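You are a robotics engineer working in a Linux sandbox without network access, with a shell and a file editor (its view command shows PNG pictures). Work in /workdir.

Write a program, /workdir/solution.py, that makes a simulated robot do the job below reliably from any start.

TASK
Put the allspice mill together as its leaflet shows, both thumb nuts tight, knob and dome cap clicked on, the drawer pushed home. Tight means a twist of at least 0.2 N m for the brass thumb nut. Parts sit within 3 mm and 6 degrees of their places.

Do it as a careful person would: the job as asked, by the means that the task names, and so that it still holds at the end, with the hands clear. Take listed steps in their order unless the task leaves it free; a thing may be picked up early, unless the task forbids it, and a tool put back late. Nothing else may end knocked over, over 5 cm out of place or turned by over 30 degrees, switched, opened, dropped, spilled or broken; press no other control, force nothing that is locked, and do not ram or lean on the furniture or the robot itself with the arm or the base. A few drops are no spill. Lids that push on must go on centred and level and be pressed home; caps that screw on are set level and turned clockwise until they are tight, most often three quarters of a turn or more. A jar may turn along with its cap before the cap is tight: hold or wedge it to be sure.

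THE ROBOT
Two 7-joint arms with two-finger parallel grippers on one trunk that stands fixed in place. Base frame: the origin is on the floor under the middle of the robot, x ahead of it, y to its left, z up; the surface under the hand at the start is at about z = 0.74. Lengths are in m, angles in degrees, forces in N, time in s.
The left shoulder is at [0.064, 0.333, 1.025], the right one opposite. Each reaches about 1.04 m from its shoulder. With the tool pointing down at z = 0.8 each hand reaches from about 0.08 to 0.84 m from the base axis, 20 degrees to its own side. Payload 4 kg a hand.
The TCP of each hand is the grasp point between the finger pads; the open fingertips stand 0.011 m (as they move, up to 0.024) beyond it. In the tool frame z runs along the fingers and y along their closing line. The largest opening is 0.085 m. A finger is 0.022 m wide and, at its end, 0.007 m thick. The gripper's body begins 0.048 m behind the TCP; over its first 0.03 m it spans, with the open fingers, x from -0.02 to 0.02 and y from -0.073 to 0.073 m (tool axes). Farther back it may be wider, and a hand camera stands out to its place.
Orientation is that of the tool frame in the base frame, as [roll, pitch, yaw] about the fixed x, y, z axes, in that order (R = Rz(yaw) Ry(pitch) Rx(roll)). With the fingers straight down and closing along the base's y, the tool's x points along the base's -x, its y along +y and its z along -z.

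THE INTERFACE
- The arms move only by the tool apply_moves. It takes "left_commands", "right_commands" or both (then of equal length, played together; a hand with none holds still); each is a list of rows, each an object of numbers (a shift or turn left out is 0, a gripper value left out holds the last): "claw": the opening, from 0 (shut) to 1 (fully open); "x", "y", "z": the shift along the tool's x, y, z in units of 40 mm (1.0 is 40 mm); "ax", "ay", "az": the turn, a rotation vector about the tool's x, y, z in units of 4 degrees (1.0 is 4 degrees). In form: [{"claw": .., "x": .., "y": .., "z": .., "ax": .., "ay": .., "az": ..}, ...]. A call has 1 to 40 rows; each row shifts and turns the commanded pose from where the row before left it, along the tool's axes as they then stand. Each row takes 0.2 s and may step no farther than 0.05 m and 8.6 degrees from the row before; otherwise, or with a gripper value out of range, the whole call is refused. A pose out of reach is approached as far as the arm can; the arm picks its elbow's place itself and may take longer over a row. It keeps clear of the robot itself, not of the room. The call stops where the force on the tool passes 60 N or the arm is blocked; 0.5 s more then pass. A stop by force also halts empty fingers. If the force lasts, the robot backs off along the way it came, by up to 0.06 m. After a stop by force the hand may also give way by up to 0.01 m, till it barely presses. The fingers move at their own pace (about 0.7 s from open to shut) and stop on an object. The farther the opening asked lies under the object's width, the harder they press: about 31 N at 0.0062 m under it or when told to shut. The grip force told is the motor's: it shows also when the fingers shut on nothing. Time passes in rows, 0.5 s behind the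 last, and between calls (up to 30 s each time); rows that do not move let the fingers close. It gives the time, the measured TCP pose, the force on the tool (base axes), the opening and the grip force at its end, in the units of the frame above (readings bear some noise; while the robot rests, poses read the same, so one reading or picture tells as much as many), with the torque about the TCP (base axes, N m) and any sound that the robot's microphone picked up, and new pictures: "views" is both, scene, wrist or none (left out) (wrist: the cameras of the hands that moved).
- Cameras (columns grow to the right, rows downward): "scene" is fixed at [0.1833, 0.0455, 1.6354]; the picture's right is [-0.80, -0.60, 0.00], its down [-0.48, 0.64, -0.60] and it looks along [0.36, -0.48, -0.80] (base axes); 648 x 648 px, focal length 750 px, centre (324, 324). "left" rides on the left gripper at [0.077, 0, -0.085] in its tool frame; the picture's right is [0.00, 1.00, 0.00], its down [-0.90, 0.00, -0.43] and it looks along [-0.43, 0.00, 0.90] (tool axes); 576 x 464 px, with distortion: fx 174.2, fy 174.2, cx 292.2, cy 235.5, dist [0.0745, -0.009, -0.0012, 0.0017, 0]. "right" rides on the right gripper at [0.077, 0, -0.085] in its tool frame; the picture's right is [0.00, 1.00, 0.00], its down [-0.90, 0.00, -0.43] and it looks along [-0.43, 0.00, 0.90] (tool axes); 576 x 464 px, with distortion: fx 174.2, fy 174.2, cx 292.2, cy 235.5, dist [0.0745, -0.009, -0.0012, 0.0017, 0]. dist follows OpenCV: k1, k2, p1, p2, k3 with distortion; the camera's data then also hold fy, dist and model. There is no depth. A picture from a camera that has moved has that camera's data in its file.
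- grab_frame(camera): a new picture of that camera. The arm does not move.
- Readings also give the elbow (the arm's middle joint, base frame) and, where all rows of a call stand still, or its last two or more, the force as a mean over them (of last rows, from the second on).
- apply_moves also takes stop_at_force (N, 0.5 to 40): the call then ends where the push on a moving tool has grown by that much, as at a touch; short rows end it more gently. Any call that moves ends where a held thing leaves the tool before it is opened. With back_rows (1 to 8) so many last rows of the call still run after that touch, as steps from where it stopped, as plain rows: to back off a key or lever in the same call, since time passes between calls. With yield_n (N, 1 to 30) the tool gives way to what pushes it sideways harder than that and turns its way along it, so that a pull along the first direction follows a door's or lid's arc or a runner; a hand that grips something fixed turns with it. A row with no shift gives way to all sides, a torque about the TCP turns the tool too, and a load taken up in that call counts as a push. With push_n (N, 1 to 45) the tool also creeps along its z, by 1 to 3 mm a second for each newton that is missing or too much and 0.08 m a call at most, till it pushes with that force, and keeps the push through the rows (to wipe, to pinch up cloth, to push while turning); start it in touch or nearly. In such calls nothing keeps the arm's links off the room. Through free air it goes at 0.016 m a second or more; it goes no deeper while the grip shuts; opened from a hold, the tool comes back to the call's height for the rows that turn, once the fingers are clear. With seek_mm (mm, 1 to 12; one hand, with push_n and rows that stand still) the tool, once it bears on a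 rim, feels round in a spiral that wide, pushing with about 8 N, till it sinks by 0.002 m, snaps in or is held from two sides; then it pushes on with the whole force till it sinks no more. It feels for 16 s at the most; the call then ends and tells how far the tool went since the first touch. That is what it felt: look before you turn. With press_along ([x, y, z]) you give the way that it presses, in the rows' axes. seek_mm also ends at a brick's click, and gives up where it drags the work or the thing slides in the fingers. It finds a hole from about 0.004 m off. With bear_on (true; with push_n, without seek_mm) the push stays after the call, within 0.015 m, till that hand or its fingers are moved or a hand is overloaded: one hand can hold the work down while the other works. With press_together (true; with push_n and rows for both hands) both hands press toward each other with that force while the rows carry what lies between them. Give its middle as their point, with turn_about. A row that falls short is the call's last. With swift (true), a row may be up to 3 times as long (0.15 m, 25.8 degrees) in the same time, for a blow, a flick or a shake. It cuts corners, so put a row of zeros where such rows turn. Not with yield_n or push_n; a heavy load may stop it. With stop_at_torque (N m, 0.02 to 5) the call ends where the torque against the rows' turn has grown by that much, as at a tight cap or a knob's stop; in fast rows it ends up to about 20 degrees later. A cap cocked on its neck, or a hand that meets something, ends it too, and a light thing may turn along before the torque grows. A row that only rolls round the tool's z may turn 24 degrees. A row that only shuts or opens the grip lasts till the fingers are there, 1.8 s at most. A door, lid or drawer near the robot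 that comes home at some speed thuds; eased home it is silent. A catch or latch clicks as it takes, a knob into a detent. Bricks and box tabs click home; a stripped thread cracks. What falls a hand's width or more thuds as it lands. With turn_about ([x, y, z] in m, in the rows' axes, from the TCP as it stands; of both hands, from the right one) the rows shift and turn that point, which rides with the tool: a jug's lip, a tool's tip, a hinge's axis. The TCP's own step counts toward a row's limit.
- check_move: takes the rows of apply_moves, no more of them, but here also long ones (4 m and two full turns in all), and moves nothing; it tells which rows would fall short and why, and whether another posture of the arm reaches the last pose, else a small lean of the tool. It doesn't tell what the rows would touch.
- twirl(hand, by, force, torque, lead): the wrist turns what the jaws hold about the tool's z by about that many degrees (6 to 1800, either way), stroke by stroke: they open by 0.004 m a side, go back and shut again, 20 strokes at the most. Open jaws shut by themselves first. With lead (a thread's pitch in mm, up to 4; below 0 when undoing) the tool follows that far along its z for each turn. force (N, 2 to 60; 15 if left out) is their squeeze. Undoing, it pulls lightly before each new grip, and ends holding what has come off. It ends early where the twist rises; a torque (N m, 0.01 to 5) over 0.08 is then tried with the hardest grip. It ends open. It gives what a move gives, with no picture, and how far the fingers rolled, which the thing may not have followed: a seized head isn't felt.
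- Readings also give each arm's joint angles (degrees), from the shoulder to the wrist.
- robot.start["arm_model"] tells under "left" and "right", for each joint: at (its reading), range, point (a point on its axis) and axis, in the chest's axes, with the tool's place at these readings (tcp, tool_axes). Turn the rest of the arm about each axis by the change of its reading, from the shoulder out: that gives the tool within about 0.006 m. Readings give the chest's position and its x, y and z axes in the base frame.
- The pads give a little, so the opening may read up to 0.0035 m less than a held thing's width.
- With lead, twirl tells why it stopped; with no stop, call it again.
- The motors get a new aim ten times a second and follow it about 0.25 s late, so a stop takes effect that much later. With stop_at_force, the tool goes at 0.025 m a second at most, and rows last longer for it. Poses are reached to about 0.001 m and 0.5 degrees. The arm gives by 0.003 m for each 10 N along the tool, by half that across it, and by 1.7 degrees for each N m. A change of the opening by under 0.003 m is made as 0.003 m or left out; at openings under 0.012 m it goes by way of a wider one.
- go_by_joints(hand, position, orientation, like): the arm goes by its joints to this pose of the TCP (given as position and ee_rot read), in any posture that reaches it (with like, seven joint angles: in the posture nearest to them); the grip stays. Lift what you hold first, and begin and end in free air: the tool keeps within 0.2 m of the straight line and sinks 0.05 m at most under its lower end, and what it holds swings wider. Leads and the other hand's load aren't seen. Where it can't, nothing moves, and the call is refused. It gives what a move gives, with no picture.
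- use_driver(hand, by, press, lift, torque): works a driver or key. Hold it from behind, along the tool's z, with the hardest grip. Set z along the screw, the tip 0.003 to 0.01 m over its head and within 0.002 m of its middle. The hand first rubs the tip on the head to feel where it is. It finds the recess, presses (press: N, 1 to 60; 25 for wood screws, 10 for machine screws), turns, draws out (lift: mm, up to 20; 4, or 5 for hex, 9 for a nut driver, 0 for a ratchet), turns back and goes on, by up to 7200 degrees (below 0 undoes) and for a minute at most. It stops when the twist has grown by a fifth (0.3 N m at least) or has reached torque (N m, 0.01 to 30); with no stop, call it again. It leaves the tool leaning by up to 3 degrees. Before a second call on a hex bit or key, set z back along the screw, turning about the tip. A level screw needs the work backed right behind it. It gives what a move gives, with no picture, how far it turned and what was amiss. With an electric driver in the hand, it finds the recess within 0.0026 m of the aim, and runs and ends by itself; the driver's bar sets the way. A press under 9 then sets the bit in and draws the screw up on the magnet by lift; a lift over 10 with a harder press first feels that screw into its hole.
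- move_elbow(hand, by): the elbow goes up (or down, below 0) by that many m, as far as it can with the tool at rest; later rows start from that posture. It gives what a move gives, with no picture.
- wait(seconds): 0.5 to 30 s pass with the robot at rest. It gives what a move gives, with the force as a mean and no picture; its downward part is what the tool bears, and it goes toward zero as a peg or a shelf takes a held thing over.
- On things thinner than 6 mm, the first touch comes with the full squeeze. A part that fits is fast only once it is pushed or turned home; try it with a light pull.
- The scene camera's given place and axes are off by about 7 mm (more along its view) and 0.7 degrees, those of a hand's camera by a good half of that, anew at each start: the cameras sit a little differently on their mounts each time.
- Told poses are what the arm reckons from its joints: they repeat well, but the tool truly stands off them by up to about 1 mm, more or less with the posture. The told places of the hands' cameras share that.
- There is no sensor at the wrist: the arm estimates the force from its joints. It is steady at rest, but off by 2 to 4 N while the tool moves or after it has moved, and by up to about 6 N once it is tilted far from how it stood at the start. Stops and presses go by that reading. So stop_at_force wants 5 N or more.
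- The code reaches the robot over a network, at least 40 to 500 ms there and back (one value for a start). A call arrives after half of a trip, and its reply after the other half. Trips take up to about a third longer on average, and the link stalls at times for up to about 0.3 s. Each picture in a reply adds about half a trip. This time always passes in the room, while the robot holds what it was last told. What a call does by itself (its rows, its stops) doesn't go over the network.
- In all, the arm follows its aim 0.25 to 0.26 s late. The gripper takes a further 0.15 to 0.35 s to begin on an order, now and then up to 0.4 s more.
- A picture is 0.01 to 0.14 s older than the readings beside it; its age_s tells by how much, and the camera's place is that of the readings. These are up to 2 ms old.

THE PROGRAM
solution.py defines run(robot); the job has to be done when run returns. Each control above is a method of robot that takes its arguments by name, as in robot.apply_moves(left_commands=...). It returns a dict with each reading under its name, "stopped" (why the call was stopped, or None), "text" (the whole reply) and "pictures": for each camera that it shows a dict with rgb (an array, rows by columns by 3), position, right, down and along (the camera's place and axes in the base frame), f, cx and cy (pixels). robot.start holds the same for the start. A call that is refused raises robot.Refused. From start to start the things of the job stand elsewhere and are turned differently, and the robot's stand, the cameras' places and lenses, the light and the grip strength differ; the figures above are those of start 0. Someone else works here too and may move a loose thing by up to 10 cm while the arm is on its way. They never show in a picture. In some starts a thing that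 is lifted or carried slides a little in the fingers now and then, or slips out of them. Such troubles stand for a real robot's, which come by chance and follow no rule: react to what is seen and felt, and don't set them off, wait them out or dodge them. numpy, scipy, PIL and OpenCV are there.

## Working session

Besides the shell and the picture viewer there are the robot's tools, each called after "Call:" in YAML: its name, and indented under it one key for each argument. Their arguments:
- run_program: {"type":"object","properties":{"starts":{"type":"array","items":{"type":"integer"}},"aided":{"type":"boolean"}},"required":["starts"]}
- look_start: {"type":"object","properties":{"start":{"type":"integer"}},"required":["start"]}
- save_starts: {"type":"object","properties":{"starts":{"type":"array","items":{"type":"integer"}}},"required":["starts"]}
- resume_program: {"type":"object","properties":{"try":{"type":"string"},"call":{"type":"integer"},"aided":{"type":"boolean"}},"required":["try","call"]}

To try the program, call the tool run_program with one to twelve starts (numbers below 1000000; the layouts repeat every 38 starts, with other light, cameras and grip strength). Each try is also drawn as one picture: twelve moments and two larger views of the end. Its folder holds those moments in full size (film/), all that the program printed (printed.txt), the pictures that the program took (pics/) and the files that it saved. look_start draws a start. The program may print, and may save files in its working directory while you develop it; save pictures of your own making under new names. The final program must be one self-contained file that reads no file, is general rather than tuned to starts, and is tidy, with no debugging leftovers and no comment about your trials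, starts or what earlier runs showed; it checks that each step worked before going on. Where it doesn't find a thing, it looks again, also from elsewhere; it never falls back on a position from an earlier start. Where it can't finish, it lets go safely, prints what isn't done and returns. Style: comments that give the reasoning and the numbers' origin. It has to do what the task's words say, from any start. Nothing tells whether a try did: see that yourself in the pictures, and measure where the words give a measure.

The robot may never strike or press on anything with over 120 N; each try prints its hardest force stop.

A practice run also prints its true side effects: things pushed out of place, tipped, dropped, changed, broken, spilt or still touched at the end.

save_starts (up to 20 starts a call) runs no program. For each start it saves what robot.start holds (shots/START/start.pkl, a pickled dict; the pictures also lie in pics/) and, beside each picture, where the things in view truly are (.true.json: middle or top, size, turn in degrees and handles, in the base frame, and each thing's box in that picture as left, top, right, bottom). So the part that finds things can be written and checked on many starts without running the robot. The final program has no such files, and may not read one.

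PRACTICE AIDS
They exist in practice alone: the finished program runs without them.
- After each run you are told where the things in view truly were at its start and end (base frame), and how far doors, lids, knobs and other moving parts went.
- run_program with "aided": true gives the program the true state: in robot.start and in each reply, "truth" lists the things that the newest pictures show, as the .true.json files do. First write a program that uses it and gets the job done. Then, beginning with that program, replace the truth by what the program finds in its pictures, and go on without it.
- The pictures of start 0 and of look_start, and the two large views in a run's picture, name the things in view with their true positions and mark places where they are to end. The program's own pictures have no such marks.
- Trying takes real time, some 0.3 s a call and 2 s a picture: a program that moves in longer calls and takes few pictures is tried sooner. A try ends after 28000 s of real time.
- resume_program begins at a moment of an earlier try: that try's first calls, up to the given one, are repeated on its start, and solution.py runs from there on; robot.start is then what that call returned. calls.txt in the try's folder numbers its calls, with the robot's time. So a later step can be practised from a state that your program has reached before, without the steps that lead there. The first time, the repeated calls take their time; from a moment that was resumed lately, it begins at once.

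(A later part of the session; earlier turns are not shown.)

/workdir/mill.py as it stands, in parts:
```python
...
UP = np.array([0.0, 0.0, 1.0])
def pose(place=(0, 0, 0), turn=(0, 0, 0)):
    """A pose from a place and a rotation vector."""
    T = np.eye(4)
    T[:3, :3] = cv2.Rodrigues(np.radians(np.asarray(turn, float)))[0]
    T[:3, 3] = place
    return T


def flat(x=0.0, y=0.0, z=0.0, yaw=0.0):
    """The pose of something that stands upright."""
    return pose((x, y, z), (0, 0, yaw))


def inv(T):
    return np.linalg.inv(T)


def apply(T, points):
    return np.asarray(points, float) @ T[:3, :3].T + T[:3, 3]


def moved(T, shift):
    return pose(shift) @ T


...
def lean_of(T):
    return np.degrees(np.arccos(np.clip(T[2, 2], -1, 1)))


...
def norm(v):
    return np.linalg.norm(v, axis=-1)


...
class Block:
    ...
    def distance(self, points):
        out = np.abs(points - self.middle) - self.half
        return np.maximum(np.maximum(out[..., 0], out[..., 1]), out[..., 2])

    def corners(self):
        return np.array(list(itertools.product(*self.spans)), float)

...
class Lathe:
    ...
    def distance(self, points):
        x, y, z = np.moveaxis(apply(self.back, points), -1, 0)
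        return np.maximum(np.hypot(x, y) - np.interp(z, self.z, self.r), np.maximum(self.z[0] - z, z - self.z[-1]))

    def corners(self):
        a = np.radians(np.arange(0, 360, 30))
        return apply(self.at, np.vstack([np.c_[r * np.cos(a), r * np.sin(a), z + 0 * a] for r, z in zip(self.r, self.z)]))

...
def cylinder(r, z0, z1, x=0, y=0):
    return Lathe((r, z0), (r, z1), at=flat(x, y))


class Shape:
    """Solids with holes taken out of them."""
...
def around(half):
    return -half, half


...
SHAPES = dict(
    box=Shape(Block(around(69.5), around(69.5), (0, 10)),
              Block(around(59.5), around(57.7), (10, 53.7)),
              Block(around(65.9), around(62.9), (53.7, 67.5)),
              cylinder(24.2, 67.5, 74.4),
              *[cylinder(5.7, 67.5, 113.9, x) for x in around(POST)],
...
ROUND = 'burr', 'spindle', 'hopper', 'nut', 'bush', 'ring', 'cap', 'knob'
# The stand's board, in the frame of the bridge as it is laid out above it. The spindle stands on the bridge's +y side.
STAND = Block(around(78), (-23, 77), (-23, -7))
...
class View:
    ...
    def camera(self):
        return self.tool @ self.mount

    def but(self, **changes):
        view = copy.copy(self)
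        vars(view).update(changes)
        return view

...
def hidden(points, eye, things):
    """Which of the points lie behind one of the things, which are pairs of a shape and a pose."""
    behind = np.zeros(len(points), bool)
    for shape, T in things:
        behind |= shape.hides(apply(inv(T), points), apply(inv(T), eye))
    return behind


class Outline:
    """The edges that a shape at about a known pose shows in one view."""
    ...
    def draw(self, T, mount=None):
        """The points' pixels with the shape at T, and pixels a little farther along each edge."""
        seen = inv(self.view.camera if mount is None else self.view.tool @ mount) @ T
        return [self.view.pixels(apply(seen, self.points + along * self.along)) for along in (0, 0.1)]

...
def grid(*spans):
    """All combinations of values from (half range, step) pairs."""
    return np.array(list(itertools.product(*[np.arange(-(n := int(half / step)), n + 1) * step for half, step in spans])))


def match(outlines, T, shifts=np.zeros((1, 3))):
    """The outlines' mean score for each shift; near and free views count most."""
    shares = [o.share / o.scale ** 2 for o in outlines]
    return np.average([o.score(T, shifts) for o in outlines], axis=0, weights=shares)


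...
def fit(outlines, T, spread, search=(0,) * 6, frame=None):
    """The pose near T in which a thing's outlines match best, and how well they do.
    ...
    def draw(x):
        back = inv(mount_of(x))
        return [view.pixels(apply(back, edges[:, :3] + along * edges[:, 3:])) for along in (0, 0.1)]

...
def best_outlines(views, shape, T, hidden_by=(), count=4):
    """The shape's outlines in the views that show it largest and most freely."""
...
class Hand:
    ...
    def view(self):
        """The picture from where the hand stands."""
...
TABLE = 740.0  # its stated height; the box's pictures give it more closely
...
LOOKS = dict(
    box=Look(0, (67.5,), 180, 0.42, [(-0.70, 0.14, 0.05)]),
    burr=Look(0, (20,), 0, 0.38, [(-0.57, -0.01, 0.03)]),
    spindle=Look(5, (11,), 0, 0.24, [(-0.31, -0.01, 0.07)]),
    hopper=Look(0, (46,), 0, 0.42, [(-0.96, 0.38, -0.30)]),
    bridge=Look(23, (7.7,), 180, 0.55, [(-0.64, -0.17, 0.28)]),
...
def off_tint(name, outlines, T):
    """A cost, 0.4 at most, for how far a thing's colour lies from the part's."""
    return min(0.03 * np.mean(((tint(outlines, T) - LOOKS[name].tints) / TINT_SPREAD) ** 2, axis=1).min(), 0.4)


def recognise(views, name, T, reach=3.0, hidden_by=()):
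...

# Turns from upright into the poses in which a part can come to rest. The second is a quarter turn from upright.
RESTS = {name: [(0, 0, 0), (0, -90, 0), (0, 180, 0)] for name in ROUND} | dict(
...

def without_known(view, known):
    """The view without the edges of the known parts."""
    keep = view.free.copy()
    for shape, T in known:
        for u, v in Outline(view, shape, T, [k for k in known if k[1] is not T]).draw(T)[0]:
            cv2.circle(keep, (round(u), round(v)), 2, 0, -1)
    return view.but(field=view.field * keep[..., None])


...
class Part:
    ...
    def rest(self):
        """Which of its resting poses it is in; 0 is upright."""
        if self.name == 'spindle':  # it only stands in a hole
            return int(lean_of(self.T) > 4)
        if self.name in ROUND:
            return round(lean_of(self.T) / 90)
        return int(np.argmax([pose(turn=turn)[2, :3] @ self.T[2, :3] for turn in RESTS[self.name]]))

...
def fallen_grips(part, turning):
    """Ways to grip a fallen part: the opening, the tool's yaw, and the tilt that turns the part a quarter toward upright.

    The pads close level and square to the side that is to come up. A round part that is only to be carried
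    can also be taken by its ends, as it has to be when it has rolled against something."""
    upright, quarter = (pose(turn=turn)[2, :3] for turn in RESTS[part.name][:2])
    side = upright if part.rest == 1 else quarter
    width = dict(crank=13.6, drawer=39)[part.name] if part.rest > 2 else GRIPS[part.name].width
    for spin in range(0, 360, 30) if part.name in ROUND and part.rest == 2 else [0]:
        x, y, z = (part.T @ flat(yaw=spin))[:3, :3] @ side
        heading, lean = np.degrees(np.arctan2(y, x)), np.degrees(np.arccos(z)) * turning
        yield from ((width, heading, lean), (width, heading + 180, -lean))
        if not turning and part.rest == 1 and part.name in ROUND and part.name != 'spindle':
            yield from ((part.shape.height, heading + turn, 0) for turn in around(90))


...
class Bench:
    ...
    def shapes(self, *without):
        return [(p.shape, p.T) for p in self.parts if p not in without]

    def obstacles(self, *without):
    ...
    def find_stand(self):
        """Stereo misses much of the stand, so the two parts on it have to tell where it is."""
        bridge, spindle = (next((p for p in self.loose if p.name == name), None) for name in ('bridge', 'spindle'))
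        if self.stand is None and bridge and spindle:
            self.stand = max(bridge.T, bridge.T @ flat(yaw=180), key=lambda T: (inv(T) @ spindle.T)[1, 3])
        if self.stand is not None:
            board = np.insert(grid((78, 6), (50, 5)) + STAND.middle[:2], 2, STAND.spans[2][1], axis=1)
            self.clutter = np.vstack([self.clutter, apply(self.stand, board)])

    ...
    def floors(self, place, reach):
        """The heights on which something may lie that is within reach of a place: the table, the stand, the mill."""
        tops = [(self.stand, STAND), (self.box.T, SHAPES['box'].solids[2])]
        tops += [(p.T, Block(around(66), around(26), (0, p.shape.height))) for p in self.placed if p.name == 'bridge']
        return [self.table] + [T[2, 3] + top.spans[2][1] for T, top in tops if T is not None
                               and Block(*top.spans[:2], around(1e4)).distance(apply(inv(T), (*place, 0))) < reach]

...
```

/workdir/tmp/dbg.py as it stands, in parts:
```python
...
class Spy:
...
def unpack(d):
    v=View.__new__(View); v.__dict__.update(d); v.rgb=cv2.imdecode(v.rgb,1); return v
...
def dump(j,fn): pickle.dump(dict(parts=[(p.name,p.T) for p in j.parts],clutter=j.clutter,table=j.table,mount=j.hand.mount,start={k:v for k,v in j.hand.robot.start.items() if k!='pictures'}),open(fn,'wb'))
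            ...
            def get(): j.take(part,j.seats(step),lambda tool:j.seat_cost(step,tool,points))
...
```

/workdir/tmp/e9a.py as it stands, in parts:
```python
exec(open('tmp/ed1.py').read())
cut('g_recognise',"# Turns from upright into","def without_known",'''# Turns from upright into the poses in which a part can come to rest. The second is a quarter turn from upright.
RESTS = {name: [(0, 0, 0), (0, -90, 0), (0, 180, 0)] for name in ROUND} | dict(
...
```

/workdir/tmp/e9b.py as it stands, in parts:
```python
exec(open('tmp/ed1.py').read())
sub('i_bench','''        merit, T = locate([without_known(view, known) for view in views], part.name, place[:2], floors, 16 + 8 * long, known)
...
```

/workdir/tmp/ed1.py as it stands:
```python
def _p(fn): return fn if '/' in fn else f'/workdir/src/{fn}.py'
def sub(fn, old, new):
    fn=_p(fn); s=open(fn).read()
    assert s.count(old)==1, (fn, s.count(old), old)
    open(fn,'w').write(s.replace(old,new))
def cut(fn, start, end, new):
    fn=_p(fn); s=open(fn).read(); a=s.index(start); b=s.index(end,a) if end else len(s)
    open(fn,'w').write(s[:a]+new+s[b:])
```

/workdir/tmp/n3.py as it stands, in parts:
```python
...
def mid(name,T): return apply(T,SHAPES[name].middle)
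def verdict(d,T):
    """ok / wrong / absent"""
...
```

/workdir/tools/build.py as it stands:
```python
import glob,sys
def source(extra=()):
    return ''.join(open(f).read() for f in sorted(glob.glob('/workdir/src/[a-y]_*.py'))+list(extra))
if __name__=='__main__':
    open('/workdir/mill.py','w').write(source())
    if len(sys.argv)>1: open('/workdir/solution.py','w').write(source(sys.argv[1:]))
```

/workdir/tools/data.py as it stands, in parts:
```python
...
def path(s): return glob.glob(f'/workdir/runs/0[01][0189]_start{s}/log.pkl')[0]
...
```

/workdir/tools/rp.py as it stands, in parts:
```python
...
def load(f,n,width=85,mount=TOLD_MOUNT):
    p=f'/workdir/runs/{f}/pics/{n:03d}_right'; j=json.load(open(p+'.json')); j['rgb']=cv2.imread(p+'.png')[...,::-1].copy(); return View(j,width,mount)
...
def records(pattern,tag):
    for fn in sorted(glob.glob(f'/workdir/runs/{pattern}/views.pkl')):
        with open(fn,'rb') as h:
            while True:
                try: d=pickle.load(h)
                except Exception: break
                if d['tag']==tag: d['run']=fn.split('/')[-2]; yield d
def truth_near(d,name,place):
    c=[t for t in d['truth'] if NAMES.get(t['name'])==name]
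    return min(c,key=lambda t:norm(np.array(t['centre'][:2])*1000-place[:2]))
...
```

View /workdir/tmp/m.png

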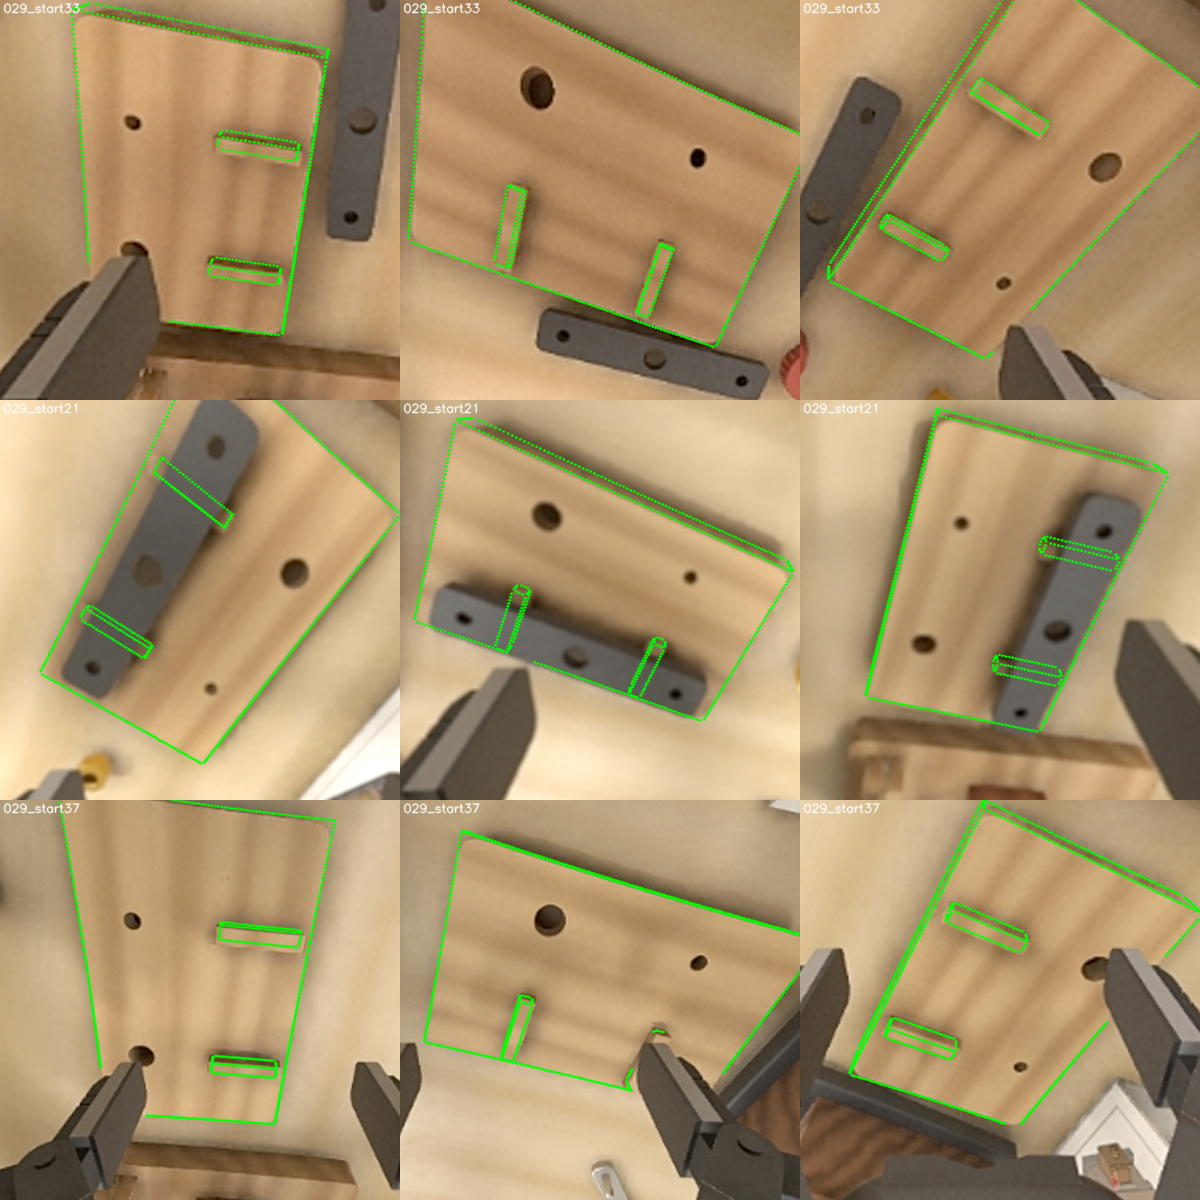

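```bash
cd /workdir && cat > tmp/e1.py <<'E'
exec(open('tmp/ed1.py').read())
# --- parts
cut('b_parts',"# The stand's board",None,'''# The stand, in the frame of the bridge as it is laid out on its ribs. The spindle stands in the smaller hole.
STAND = Shape(Block(around(78), (-23, 77), (-23, -7)), *[Block((x - 3, x + 3), around(18), (-7, 0)) for x in around(34)],
              holes=[cylinder(3, -19, -7, 35, 55), cylinder(6.5, -19, -7, -35, 55)])
''')
# --- recognition
sub('g_recognise','''    """A cost, 0.4 at most, for how far a thing's colour lies from the part's."""
''','''    """A cost, 0.4 at most, for how far a thing's colour lies from the part's."""
    if T[2, 3] > TABLE + 50:  # on the mill; the tints hold against the pale wood only
        return 0.1
''')
cut('g_recognise','# Turns from upright into','def without_known','''# The poses in which a part comes to rest on a flat top. The second is a quarter turn from upright.
UPRIGHT, LYING, UPTURNED = (pose(turn=(0, turn, 0)) for turn in (0, -90, 180))
RESTS = {name: [UPRIGHT, LYING, UPTURNED] for name in ROUND} | dict(
    burr=[UPRIGHT, LYING @ flat(yaw=90), UPTURNED],  # with its lugs to the sides
    spindle=[UPRIGHT, pose(turn=(0, -95, 0))],  # on its cone's rim and its tip
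    hopper=[UPRIGHT, LYING],  # these three are alike from above and below
    ring=[UPRIGHT, LYING],
    bridge=[UPRIGHT],
    box=[UPRIGHT],
    crank=[UPRIGHT, LYING, pose(turn=(0, 184, 0)), *[pose(turn=(turn, 0, 0)) for turn in (90, -90)]],
    drawer=[flat(yaw=90), pose(turn=(-90, 0, 0)), UPTURNED, *[pose(turn=(0, turn, 0)) for turn in (90, -90)]])
LONG = dict(spindle=80, bridge=30, crank=30, drawer=30)  # they often lie with one end on something, as steeply as this


def rough_poses(views, name, place, floor, rest, reach, steepest):
    """A part's poses in one rest near a place, one for each coarse turn and lean, with their rough scores and headings."""
    shape, long = SHAPES[name], name in LONG
    shifts = np.insert(grid(*[(reach, 2 + 2 * long)] * 2), 2, 0, axis=1)
    turns = name not in ROUND or abs(rest[2, 2]) < 0.5

    def laid(lean, yaw):
        T = flat(*place, 0, yaw) @ pose(turn=(0, lean, 0)) @ rest @ pose(-shape.middle)
        return moved(T, (floor - apply(T, shape.points)[:, 2].min()) * UP)

    for lean, yaw in itertools.product(grid((steepest * turns, 10 if long else 15))[:, 0], range(0, 360 if turns else 1, 30)):
        outlines = [o for o in best_outlines(views, shape, laid(lean, yaw), count=3) if len(o.points) >= 8]
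        if outlines:
            yaws = yaw + grid((12 * turns, 6 if long else 10))[:, 0]
            scores = np.array([match(outlines, laid(lean, finer), shifts) for finer in yaws])
            i, j = np.unravel_index(scores.argmax(), scores.shape)
            yield scores[i, j], moved(laid(lean, yaws[i]), shifts[j]), yaws[i], turns, floor


def locate(views, name, place, floors, reach, known=(), leaning=False):
    """Fit a part near a place, in any pose in which it can rest on one of the floors. Gives its merit and pose.

    All poses are tried roughly first, a long part's in pictures of half the size; the best are then fitted closely."""
    shape, long, tries, others = SHAPES[name], name in LONG, [], []
    shrunk, steepest = [view.shrunk(1 + long) for view in views], LONG.get(name, 75 * leaning)
    for floor, rest in itertools.product(floors, RESTS[name]):
        around_it = Block(*[around(10)] * 3).corners() + (*place, floor + 14)
        open_views = [view for view in shrunk if hidden(around_it, view.camera[:3, 3], known).mean() < 0.6]
        found = sorted(rough_poses(open_views, name, place, floor, rest, reach, steepest), key=lambda f: -f[0])
        tries, others = tries + found[:1], others + found[1:]
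    best = 0.0, 0.0, flat(*place, floors[0])
    for _, T, yaw, turns, floor in tries + sorted(others, key=lambda f: -f[0])[:8]:
        outlines, leans = best_outlines(views, shape, T, known, 3), long or leaning
        spread = (3, 3, 0.5 + 3 * leans, 3 * leans * turns, (2 + 4 * leans) * turns, 10 * turns)
        search = (2, 2, 2 * leans, 0, 4 * leans * turns, 4 * turns)
        T, merit = fit(outlines, T, spread, search, flat(*apply(T, shape.middle), yaw))
        if merit:
            points = apply(T, shape.points)
            gaps = [points[:, 2] - floors[0]] + [other.distance(apply(inv(P), points)) for other, P in known]
            sunk = max(-np.min(gaps) - 1.5, 0)  # into the table or another thing, which cannot be
            merit = merit * (1 - off_tint(name, outlines, T)) - sunk / 20
            # A match counts for more the more edges it explains: an upturned nut also has all that an upright one has.
            weight = np.sqrt(np.mean([len(o.points) * o.spacing for o in outlines]))
            best = max(best, ((merit - 0.1) * weight, merit, T), key=lambda b: b[0])
    return best[1:]


''')
sub('h_grips',"[pose(turn=turn)[2, :3] @ self.T[2, :3] for turn in RESTS[self.name]]","[rest[2, :3] @ self.T[2, :3] for rest in RESTS[self.name]]")
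sub('h_grips',"(pose(turn=turn)[2, :3] for turn in RESTS[part.name][:2])","(rest[2, :3] for rest in RESTS[part.name][:2])")
# --- bench
sub('i_bench','''        return [(p.shape, p.T) for p in self.parts if p not in without]
''','''        return [(p.shape, p.T) for p in self.parts if p not in without] + [(STAND, self.stand)] * (self.stand is not None)
''')
sub('i_bench','''            board = np.insert(grid((78, 6), (50, 5)) + STAND.middle[:2], 2, STAND.spans[2][1], axis=1)
            self.clutter = np.vstack([self.clutter, apply(self.stand, board)])''','''            board = STAND.solids[0]
            top = np.insert(grid((board.half[0], 6), (board.half[1], 5)), 2, board.half[2], axis=1) + board.middle
            self.clutter = np.vstack([self.clutter, apply(self.stand, top)])''')
sub('i_bench',"tops = [(self.stand, STAND), (self.box.T","tops = [(self.stand, STAND.solids[0]), (self.box.T")
E
python3 tmp/e1.py && python3 tools/build.py && cat > tmp/f5.py <<'E'
__name__='x'; exec(open('tmp/n3.py').read())
import time
if not os.path.exists('tmp/exam29.pkl'): pickle.dump(list(records('029_*','examine')),open('tmp/exam29.pkl','wb'))
RR=pickle.load(open('tmp/exam29.pkl','rb'))
def setup(d):
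    name=d['name']; shape=SHAPES[name]; vs=[unpack(v) for v in d['view']]
    own=d.get('own') or [False]*len(d['parts']); place=apply(d['guess'],shape.middle)
    known=[(SHAPES[n],T) for (n,T,pl,h),o in zip(d['parts'],own) if not o and not (n==name and norm(apply(T,shape.middle)[:2]-place[:2])<25)]
    if d['stand'] is not None: known.append((STAND,d['stand']))
    b=Bench(None); b.table=d['table']; b.stand=d['stand']; b.box=Part('box',d['parts'][0][1]); b.placed=[Part(n,T) for n,T,pl,h in d['parts'] if pl]
    return name,place,known,b,[without_known(v,known) for v in vs]
if len(sys.argv)>1 and sys.argv[1] in '01':
  part=int(sys.argv[1])
  for i,d in enumerate(RR):
    if i%2!=part: continue
    name,place,known,b,vs=setup(d); long=name in LONG; t0=time.process_time(); fl=b.floors(place[:2],10+50*long)
    me,T=locate(vs,name,place[:2],fl,16+8*long,known); t=truth_near(d,name,place); c=np.array(t['centre'])*1000
    s=f"{i} {d['run'][-2:]} {d['clock']:.0f} {name} {verdict(d,T)} old {d['found'][0]:.2f} m {me:.2f} lean {lean_of(T):.0f}/{t['tilt']} err {norm(mid(name,T)-c):.1f} off {norm(c[:2]-place[:2]):.0f} cpu {time.process_time()-t0:.0f}"
    if not long and me<LOOKS[name].least:
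        t0=time.process_time(); me,T=locate(vs,name,place[:2],fl[:1],16,known,True)
        s+=f" | {verdict(d,T)} m {me:.2f} lean {lean_of(T):.0f} err {norm(mid(name,T)-c):.1f} cpu {time.process_time()-t0:.0f}"
    print(s,flush=True)
E
export OMP_NUM_THREADS=1 OPENBLAS_NUM_THREADS=1; python3 tmp/f5.py x; (timeout 570 python3 tmp/f5.py 0 > tmp/o0.txt 2>&1 &  timeout 570 python3 tmp/f5.py 1 > tmp/o1.txt 2>&1; wait); cat tmp/o0.txt tmp/o1.txt | sort -n
```

```text
0 20 201 hopper ok old 0.77 m 0.77 lean 0/0 err 0.6 off 0 cpu 1
1 20 328 bridge ok old 0.75 m 0.53 lean 2/0 err 0.6 off 0 cpu 6
2 20 405 nut wrong old 0.47 m 0.28 lean 0/0 err 6.5 off 1 cpu 1 | wrong m 0.00 lean 0 err 128.1 cpu 0
3 20 433 nut ok old 0.35 m 0.36 lean 92/90 err 4.1 off 20 cpu 1 | wrong m 0.00 lean 0 err 76.9 cpu 0
4 20 459 nut ok old 0.39 m 0.39 lean 90/90 err 0.4 off 0 cpu 1 | wrong m 0.00 lean 0 err 74.1 cpu 0
5 20 483 nut ok old 0.40 m 0.40 lean 90/90 err 0.2 off 0 cpu 1 | wrong m 0.00 lean 0 err 74.1 cpu 0
6 20 507 nut ok old 0.38 m 0.38 lean 89/90 err 0.4 off 0 cpu 1 | wrong m 0.00 lean 0 err 74.1 cpu 0
7 20 527 nut ok old 0.38 m 0.38 lean 89/90 err 0.9 off 0 cpu 1 | wrong m 0.00 lean 0 err 74.1 cpu 0
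8 20 597 nut ok old 0.40 m 0.40 lean 89/90 err 0.4 off 0 cpu 2 | wrong m 0.00 lean 0 err 74.1 cpu 0
9 20 614 nut ok old 0.43 m 0.43 lean 90/90 err 1.0 off 0 cpu 1 | wrong m 0.00 lean 0 err 74.1 cpu 0
10 20 635 nut ok old 0.40 m 0.40 lean 90/90 err 0.9 off 1 cpu 1 | wrong m 0.00 lean 0 err 74.1 cpu 0
11 20 658 nut ok old 0.41 m 0.41 lean 90/90 err 0.9 off 1 cpu 1 | wrong m 0.00 lean 0 err 74.1 cpu 0
12 21 127 spindle ok old 0.13 m 0.15 lean 22/22 err 1.9 off 20 cpu 8
13 21 234 spindle absent old 0.35 m 0.17 lean 100/22 err 353.4 off 307 cpu 15
14 21 266 spindle absent old 0.31 m 0.17 lean 113/22 err 328.9 off 325 cpu 16
15 21 300 spindle absent old 0.31 m 0.17 lean 98/22 err 346.3 off 315 cpu 16
16 21 334 spindle absent old 0.31 m 0.16 lean 112/22 err 339.3 off 314 cpu 16
17 21 368 spindle absent old 0.30 m 0.17 lean 106/22 err 329.9 off 313 cpu 16
18 21 402 spindle absent old 0.31 m 0.16 lean 122/22 err 324.7 off 314 cpu 17
19 21 488 spindle absent old 0.31 m 0.16 lean 111/22 err 342.9 off 313 cpu 17
20 21 522 spindle absent old 0.30 m 0.18 lean 101/22 err 327.4 off 313 cpu 16
21 21 557 spindle absent old 0.33 m 0.16 lean 112/22 err 331.4 off 315 cpu 17
22 21 596 spindle absent old 0.30 m 0.16 lean 111/22 err 340.3 off 314 cpu 16
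23 22 149 burr absent old 0.00 m 0.00 lean 0/0 err 98.7 off 99 cpu 1 | absent m 0.00 lean 0 err 98.7 cpu 6
24 22 222 burr ok old 0.63 m 0.63 lean 0/0 err 0.7 off 1 cpu 1
25 22 364 nut ok old 0.52 m 0.31 lean 0/0 err 3.3 off 22 cpu 1 | wrong m 0.00 lean 0 err 124.5 cpu 0
26 22 699 bush wrong old 0.33 m 0.21 lean 180/0 err 7.0 off 1 cpu 1 | wrong m 0.00 lean 0 err 114.7 cpu 0
27 22 755 ring wrong old 0.35 m 0.28 lean 0/0 err 13.8 off 2 cpu 1 | wrong m 0.00 lean 0 err 134.4 cpu 0
28 22 774 ring wrong old 0.35 m 0.29 lean 0/0 err 14.1 off 1 cpu 1 | wrong m 0.00 lean 0 err 134.4 cpu 0
29 22 914 knob ok old 0.77 m 0.77 lean 0/0 err 1.3 off 1 cpu 1
30 22 1075 drawer ok old 0.69 m 0.69 lean 0/0 err 1.0 off 1 cpu 17
31 23 166 burr ok old 0.58 m 0.58 lean 0/0 err 0.4 off 0 cpu 1
32 23 296 hopper ok old 0.75 m 0.75 lean 0/0 err 0.9 off 1 cpu 1
33 23 361 bridge wrong old 0.33 m 0.19 lean 24/0 err 22.6 off 1 cpu 4
34 23 452 bridge wrong old 0.23 m 0.21 lean 26/0 err 14.0 off 10 cpu 2
35 23 466 bridge wrong old 0.23 m 0.23 lean 22/0 err 20.8 off 22 cpu 4
36 23 613 bridge wrong old 0.19 m 0.17 lean 6/0 err 46.8 off 7 cpu 2
37 23 756 bridge wrong old 0.23 m 0.16 lean 2/0 err 51.3 off 7 cpu 2
38 23 771 bridge wrong old 0.25 m 0.25 lean 22/0 err 18.5 off 11 cpu 3
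39 23 917 bridge wrong old 0.26 m 0.25 lean 23/0 err 20.3 off 8 cpu 3
40 23 932 bridge wrong old 0.27 m 0.26 lean 21/0 err 19.0 off 9 cpu 3
41 23 1069 bridge wrong old 0.27 m 0.27 lean 21/0 err 20.7 off 7 cpu 3
42 23 1086 bridge wrong old 0.19 m 0.16 lean 32/0 err 34.9 off 16 cpu 2
43 23 1235 bridge wrong old 0.25 m 0.24 lean 21/0 err 19.5 off 9 cpu 3
44 23 1248 bridge wrong old 0.25 m 0.24 lean 20/0 err 19.2 off 9 cpu 2
45 23 1386 bridge wrong old 0.23 m 0.22 lean 25/0 err 14.9 off 10 cpu 2
46 23 1398 bridge wrong old 0.25 m 0.18 lean 28/0 err 23.1 off 11 cpu 2
47 24 114 burr ok old 0.25 m 0.25 lean 0/0 err 0.9 off 1 cpu 1 | wrong m 0.00 lean 0 err 68.3 cpu 0
48 25 210 burr absent old 0.12 m 0.12 lean 0/61 err 98.8 off 81 cpu 1 | absent m 0.00 lean 0 err 81.4 cpu 0
49 25 292 burr absent old 0.17 m 0.18 lean 90/61 err 88.1 off 80 cpu 1 | absent m 0.17 lean 86 err 87.1 cpu 5
50 25 305 burr absent old 0.17 m 0.16 lean 90/61 err 88.3 off 101 cpu 1 | absent m 0.18 lean 100 err 90.1 cpu 5
51 25 320 burr wrong old 0.21 m 0.23 lean 92/61 err 12.3 off 3 cpu 1 | ok m 0.51 lean 61 err 0.5 cpu 5
52 25 471 burr absent old 0.17 m 0.17 lean 89/61 err 87.6 off 79 cpu 1 | absent m 0.18 lean 102 err 87.1 cpu 5
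53 25 484 burr absent old 0.18 m 0.18 lean 89/61 err 87.2 off 79 cpu 1 | absent m 0.21 lean 123 err 72.6 cpu 5
54 25 498 burr absent old 0.26 m 0.19 lean 89/61 err 143.0 off 135 cpu 1 | absent m 0.17 lean 101 err 123.0 cpu 5
55 25 655 burr absent old 0.17 m 0.16 lean 87/61 err 91.7 off 101 cpu 1 | absent m 0.20 lean 78 err 91.3 cpu 5
56 25 668 burr absent old 0.19 m 0.17 lean 89/61 err 90.3 off 101 cpu 1 | absent m 0.17 lean 102 err 88.2 cpu 5
57 25 683 burr absent old 0.29 m 0.19 lean 88/61 err 143.1 off 134 cpu 1 | absent m 0.19 lean 86 err 142.2 cpu 5
58 25 706 burr absent old 0.29 m 0.19 lean 91/61 err 114.6 off 118 cpu 1 | absent m 0.20 lean 69 err 120.5 cpu 3
59 25 730 burr absent old 0.32 m 0.19 lean 89/61 err 121.2 off 120 cpu 1 | absent m 0.22 lean 70 err 122.4 cpu 3
60 25 751 burr absent old 0.31 m 0.25 lean 88/61 err 114.6 off 115 cpu 1 | absent m 0.26 lean 87 err 113.1 cpu 4
61 25 856 burr absent old 0.24 m 0.23 lean 91/61 err 93.1 off 103 cpu 1 | absent m 0.22 lean 102 err 92.9 cpu 5
62 25 936 burr absent old 0.16 m 0.16 lean 88/61 err 88.4 off 81 cpu 1 | absent m 0.19 lean 123 err 73.9 cpu 5
63 25 948 burr absent old 0.19 m 0.16 lean 90/61 err 92.0 off 101 cpu 1 | absent m 0.24 lean 100 err 92.1 cpu 5
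64 25 963 burr absent old 0.31 m 0.22 lean 93/61 err 129.1 off 132 cpu 1 | absent m 0.18 lean 92 err 142.0 cpu 5
65 25 985 burr absent old 0.35 m 0.18 lean 89/61 err 125.5 off 119 cpu 1 | absent m 0.16 lean 67 err 124.5 cpu 4
66 25 1006 burr absent old 0.28 m 0.21 lean 89/61 err 110.4 off 110 cpu 1 | absent m 0.24 lean 88 err 109.9 cpu 3
67 25 1037 burr absent old 0.18 m 0.19 lean 92/61 err 86.6 off 97 cpu 1 | absent m 0.20 lean 92 err 87.2 cpu 5
68 27 125 spindle absent old 0.20 m 0.18 lean 132/113 err 42.3 off 45 cpu 7
69 27 235 spindle absent old 0.34 m 0.16 lean 103/113 err 141.7 off 123 cpu 13
70 27 277 spindle absent old 0.31 m 0.22 lean 100/113 err 137.5 off 134 cpu 14
71 27 310 spindle absent old 0.30 m 0.21 lean 105/113 err 143.3 off 118 cpu 14
72 27 341 spindle absent old 0.31 m 0.21 lean 90/113 err 137.9 off 115 cpu 15
73 27 378 spindle absent old 0.33 m 0.19 lean 92/113 err 130.1 off 118 cpu 15
74 27 411 spindle absent old 0.31 m 0.21 lean 98/113 err 125.5 off 115 cpu 15
75 27 498 spindle absent old 0.31 m 0.22 lean 99/113 err 135.1 off 127 cpu 15
76 27 548 spindle absent old 0.33 m 0.21 lean 96/113 err 181.6 off 154 cpu 16
77 27 578 spindle absent old 0.33 m 0.22 lean 101/113 err 167.6 off 138 cpu 15
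78 27 617 spindle absent old 0.31 m 0.21 lean 99/113 err 133.3 off 129 cpu 16
79 28 150 spindle absent old 0.18 m 0.14 lean 122/76 err 171.6 off 161 cpu 8
80 28 259 spindle ok old 0.46 m 0.42 lean 76/76 err 0.5 off 4 cpu 14
81 28 441 bridge ok old 0.73 m 0.66 lean 10/10 err 0.4 off 24 cpu 6
82 28 574 nut ok old 0.82 m 0.82 lean 0/0 err 1.0 off 1 cpu 1
83 28 771 nut absent old 0.00 m 0.00 lean 0/0 err 74.0 off 74 cpu 1 | absent m 0.00 lean 0 err 74.0 cpu 4
84 28 852 nut ok old 0.81 m 0.81 lean 0/0 err 0.9 off 1 cpu 1
85 28 1142 bush flip old 0.52 m 0.52 lean 88/90 err 1.0 off 3 cpu 1
86 28 1168 bush ok old 0.54 m 0.54 lean 89/90 err 0.8 off 1 cpu 1
87 28 1193 bush ok old 0.54 m 0.54 lean 89/90 err 0.9 off 1 cpu 1
88 28 1222 bush ok old 0.55 m 0.55 lean 90/90 err 1.0 off 1 cpu 1
89 28 1243 bush ok old 0.55 m 0.55 lean 88/90 err 1.0 off 1 cpu 1
90 28 1272 bush ok old 0.53 m 0.53 lean 89/90 err 0.9 off 1 cpu 1
91 28 1355 bush ok old 0.53 m 0.53 lean 90/90 err 1.0 off 1 cpu 1
92 28 1396 bush ok old 0.60 m 0.60 lean 89/90 err 1.0 off 5 cpu 1
93 28 1435 bush ok old 0.84 m 0.84 lean 0/0 err 0.8 off 1 cpu 1
94 28 1617 crank ok old 0.47 m 0.47 lean 176/176 err 0.7 off 6 cpu 105
95 28 1684 crank ok old 0.37 m 0.37 lean 90/90 err 0.6 off 1 cpu 16
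96 28 1734 crank ok old 0.34 m 0.34 lean 90/90 err 1.0 off 1 cpu 18
97 28 1795 crank ok old 0.56 m 0.56 lean 3/0 err 0.8 off 2 cpu 16
98 32 191 burr ok old 0.50 m 0.50 lean 0/0 err 0.6 off 1 cpu 1
99 32 596 nut wrong old 0.55 m 0.50 lean 0/37 err 5.3 off 2 cpu 1 | wrong m 0.52 lean 0 err 6.2 cpu 4
100 32 902 bush ok old 0.81 m 0.81 lean 0/0 err 0.4 off 1 cpu 1
101 32 1083 crank ok old 0.53 m 0.53 lean 1/0 err 0.8 off 1 cpu 16
102 32 1215 knob ok old 0.71 m 0.71 lean 0/0 err 0.7 off 1 cpu 1
103 32 1404 drawer ok old 0.67 m 0.67 lean 0/0 err 1.0 off 0 cpu 18
104 33 263 bridge ok old 0.77 m 0.76 lean 1/0 err 0.5 off 7 cpu 6
105 33 407 ring absent old 0.47 m 0.47 lean 0/0 err 63.0 off 63 cpu 1
106 35 113 burr absent old 0.00 m 0.00 lean 0/0 err 53.4 off 53 cpu 1 | absent m 0.00 lean 0 err 53.4 cpu 6
107 35 185 burr ok old 0.61 m 0.61 lean 0/0 err 0.5 off 1 cpu 1
108 35 326 hopper ok old 0.73 m 0.73 lean 0/0 err 1.1 off 0 cpu 1
109 35 387 bridge wrong old 0.34 m 0.22 lean 23/0 err 21.3 off 1 cpu 4
110 35 480 bridge wrong old 0.25 m 0.25 lean 20/0 err 22.0 off 8 cpu 3
111 35 625 bridge wrong old 0.00 m 0.00 lean 0/0 err 115.3 off 11 cpu 0
112 35 636 bridge wrong old 0.24 m 0.23 lean 19/0 err 20.0 off 6 cpu 4
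113 35 778 bridge wrong old 0.22 m 0.22 lean 23/0 err 17.5 off 9 cpu 3
114 35 922 bridge wrong old 0.28 m 0.28 lean 20/0 err 20.8 off 10 cpu 4
115 35 1063 bridge wrong old 0.22 m 0.22 lean 21/0 err 22.8 off 8 cpu 3
116 35 1208 bridge absent old 0.19 m 0.19 lean 6/0 err 79.2 off 48 cpu 4
117 35 1358 bridge wrong old 0.24 m 0.21 lean 23/0 err 18.3 off 9 cpu 3
118 37 183 burr absent old 0.00 m 0.00 lean 0/0 err 72.9 off 73 cpu 1 | absent m 0.00 lean 0 err 72.9 cpu 6
119 37 269 burr ok old 0.68 m 0.68 lean 0/0 err 1.0 off 1 cpu 1
120 37 416 hopper ok old 0.74 m 0.74 lean 0/0 err 0.3 off 1 cpu 1
121 37 510 hopper ok old 0.76 m 0.76 lean 0/0 err 0.6 off 1 cpu 1
122 37 612 nut absent old 0.18 m 0.20 lean 0/0 err 191.3 off 160 cpu 1 | absent m 0.00 lean 0 err 160.1 cpu 0
123 37 704 nut ok old 0.82 m 0.82 lean 0/0 err 0.5 off 1 cpu 1
124 37 1168 bush absent old 0.18 m 0.00 lean 0/180 err 209.0 off 209 cpu 1 | absent m 0.00 lean 0 err 209.0 cpu 5
125 37 1183 bush absent old 0.17 m 0.00 lean 0/180 err 141.6 off 142 cpu 1 | absent m 0.11 lean 81 err 127.0 cpu 4
126 37 1197 bush absent old 0.16 m 0.00 lean 0/180 err 195.7 off 196 cpu 1 | absent m 0.00 lean 0 err 195.7 cpu 5
127 37 1347 bush absent old 0.16 m 0.00 lean 0/180 err 211.1 off 211 cpu 1 | absent m 0.00 lean 0 err 211.1 cpu 5
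128 37 1363 bush absent old 0.15 m 0.00 lean 0/180 err 141.6 off 142 cpu 1 | absent m 0.12 lean 83 err 125.6 cpu 5
129 37 1377 bush absent old 0.16 m 0.00 lean 0/180 err 194.9 off 195 cpu 1 | absent m 0.00 lean 0 err 194.9 cpu 5
130 37 1524 bush absent old 0.18 m 0.00 lean 0/180 err 211.6 off 212 cpu 1 | absent m 0.00 lean 0 err 211.6 cpu 5
131 37 1538 bush absent old 0.21 m 0.00 lean 0/180 err 141.4 off 141 cpu 1 | absent m 0.18 lean 81 err 124.6 cpu 5
132 37 1553 bush absent old 0.16 m 0.00 lean 0/180 err 196.1 off 196 cpu 2 | absent m 0.00 lean 0 err 196.1 cpu 5
133 37 1702 bush absent old 0.17 m 0.00 lean 0/180 err 211.1 off 211 cpu 2 | absent m 0.00 lean 0 err 211.1 cpu 5
134 37 1717 bush absent old 0.15 m 0.00 lean 0/180 err 141.3 off 141 cpu 1 | absent m 0.19 lean 80 err 124.5 cpu 5
135 37 1731 bush absent old 0.18 m 0.00 lean 0/180 err 197.0 off 197 cpu 2 | absent m 0.00 lean 0 err 197.0 cpu 5
136 37 1881 bush absent old 0.18 m 0.00 lean 0/180 err 211.9 off 212 cpu 1 | absent m 0.00 lean 0 err 211.9 cpu 5
137 37 1894 bush absent old 0.18 m 0.10 lean 180/180 err 187.2 off 201 cpu 1 | absent m 0.00 lean 0 err 200.8 cpu 5
138 37 1908 bush absent old 0.14 m 0.00 lean 0/180 err 142.2 off 142 cpu 1 | absent m 0.10 lean 80 err 126.2 cpu 5
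```

```bash
cd /workdir && export OMP_NUM_THREADS=1 OPENBLAS_NUM_THREADS=1 && cat > tmp/f6.py <<'E'
import sys; A=sys.argv[1:]; sys.argv=['x']; exec(open('tmp/f5.py').read())
def wk(view,known,cover=(),r=2,directional=True):
    old=np.zeros_like(view.field); 
    for shape,T in known:
        uv,far=Outline(view,shape,T,[k for k in known if k[1] is not T]+list(cover)).draw(T)
        n=(far-uv)[:,::-1]*(1,-1)/np.maximum(norm(far-uv),1e-9)[:,None]
        for (u,v),(a,b) in zip(uv,n): cv2.circle(old,(round(u),round(v)),r,(a*a-b*b,2*a*b),-1)
    way=view.field/(norm(view.field)+1e-3)[...,None]
    ex=np.sum(way*old,axis=2) if directional else norm(old)
    return view.but(field=view.field*np.clip(1-1.5*ex,0,1)[...,None])
for i in map(int,A):
    d=RR[i]; name,place,known,b,vs=setup(d); long=name in LONG; fl=b.floors(place[:2],10+50*long); raw=[unpack(v) for v in d['view']]
    foot=apply(d['guess'],SHAPES[name].points)[:,2].min()
    if foot>b.table+50 and np.abs(np.subtract(fl,foot)).min()>3: fl.append(foot)
    t=truth_near(d,name,place); c=np.array(t['centre'])*1000
    if i==68: place=c+(6,-7,0); fl=fl[1:]
    me,T=locate([wk(v,known) for v in raw],name,place[:2],fl,16+8*long,known); sh=SHAPES[name]
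    pts=apply(T,sh.points); sunk=-np.min([o.distance(apply(inv(P),pts)) for o,P in known])
    f=lambda vs:float(match(best_outlines(vs,sh,T,known,3),T)[0]) if me else 0
    print(i,name,verdict(d,T),f"m {me:.2f} lean {lean_of(T):.0f}/{t['tilt']} err {norm(mid(name,T)-c):.1f} sunk {sunk:.1f} | erased {f(vs):.2f} dir {f([wk(v,known) for v in raw]):.2f} dir+cover {f([wk(v,known,[(sh,T)]) for v in raw]):.2f} cover {f([wk(v,known,[(sh,T)],2,False) for v in raw]):.2f} raw {f(raw):.2f}",flush=True)
E
(timeout 570 python3 tmp/f6.py 12 68 1 2 3 26 27 33 47 109 80 > tmp/o0.txt 2>&1 &  timeout 570 python3 tmp/f6.py 79 14 71 77 48 54 60 61 64 122 131 > tmp/o1.txt 2>&1; wait); cat tmp/o0.txt tmp/o1.txt
```

```text
12 spindle ok m 0.23 lean 24/22 err 2.3 sunk 2.2 | erased 0.19 dir 0.30 dir+cover 0.30 cover 0.24 raw 0.36
68 spindle absent m 0.20 lean 134/113 err 29.7 sunk -7.0 | erased 0.14 dir 0.22 dir+cover 0.22 cover 0.16 raw 0.24
1 bridge ok m 0.62 lean 2/0 err 0.6 sunk 0.0 | erased 0.53 dir 0.63 dir+cover 0.69 cover 0.63 raw 0.77
2 nut ok m 0.61 lean 0/0 err 1.1 sunk -3.3 | erased 0.52 dir 0.68 dir+cover 0.75 cover 0.69 raw 0.84
3 nut ok m 0.39 lean 92/90 err 4.1 sunk 0.2 | erased 0.38 dir 0.42 dir+cover 0.49 cover 0.45 raw 0.51
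26 bush ok m 0.48 lean 0/0 err 0.7 sunk -0.1 | erased 0.37 dir 0.54 dir+cover 0.62 cover 0.55 raw 0.72
27 ring ok m 0.54 lean 0/0 err 1.2 sunk -7.0 | erased 0.39 dir 0.60 dir+cover 0.68 cover 0.55 raw 0.76
33 bridge ok m 0.53 lean 0/0 err 0.4 sunk -12.3 | erased 0.34 dir 0.57 dir+cover 0.58 cover 0.42 raw 0.69
47 burr ok m 0.41 lean 0/0 err 0.9 sunk 0.1 | erased 0.26 dir 0.44 dir+cover 0.61 cover 0.54 raw 0.75
109 bridge ok m 0.51 lean 0/0 err 0.9 sunk -12.2 | erased 0.36 dir 0.56 dir+cover 0.57 cover 0.42 raw 0.68
80 spindle ok m 0.44 lean 76/76 err 0.5 sunk -8.5 | erased 0.47 dir 0.51 dir+cover 0.51 cover 0.48 raw 0.51
79 spindle absent m 0.13 lean 78/76 err 161.5 sunk -1.5 | erased 0.15 dir 0.15 dir+cover 0.16 cover 0.16 raw 0.18
14 spindle absent m 0.18 lean 113/22 err 328.6 sunk -4.7 | erased 0.17 dir 0.18 dir+cover 0.20 cover 0.19 raw 0.23
71 spindle absent m 0.21 lean 108/113 err 141.8 sunk -4.1 | erased 0.21 dir 0.21 dir+cover 0.23 cover 0.23 raw 0.27
77 spindle absent m 0.22 lean 101/113 err 167.6 sunk -3.8 | erased 0.21 dir 0.21 dir+cover 0.22 cover 0.22 raw 0.26
48 burr absent m 0.14 lean 0/61 err 93.0 sunk 1.4 | erased 0.12 dir 0.14 dir+cover 0.22 cover 0.22 raw 0.30
54 burr absent m 0.19 lean 87/61 err 142.8 sunk -2.2 | erased 0.13 dir 0.13 dir+cover 0.14 cover 0.14 raw 0.16
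60 burr absent m 0.25 lean 88/61 err 114.6 sunk -3.8 | erased 0.26 dir 0.26 dir+cover 0.28 cover 0.28 raw 0.26
61 burr absent m 0.23 lean 91/61 err 93.1 sunk -4.8 | erased 0.26 dir 0.26 dir+cover 0.27 cover 0.27 raw 0.27
64 burr absent m 0.23 lean 93/61 err 129.1 sunk 3.0 | erased 0.29 dir 0.30 dir+cover 0.31 cover 0.31 raw 0.28
122 nut absent m 0.19 lean 180/0 err 186.4 sunk 1.6 | erased 0.19 dir 0.22 dir+cover 0.23 cover 0.23 raw 0.29
131 bush absent m 0.00 lean 0/180 err 141.4 sunk 7.2 | erased 0.00 dir 0.00 dir+cover 0.00 cover 0.00 raw 0.00
```

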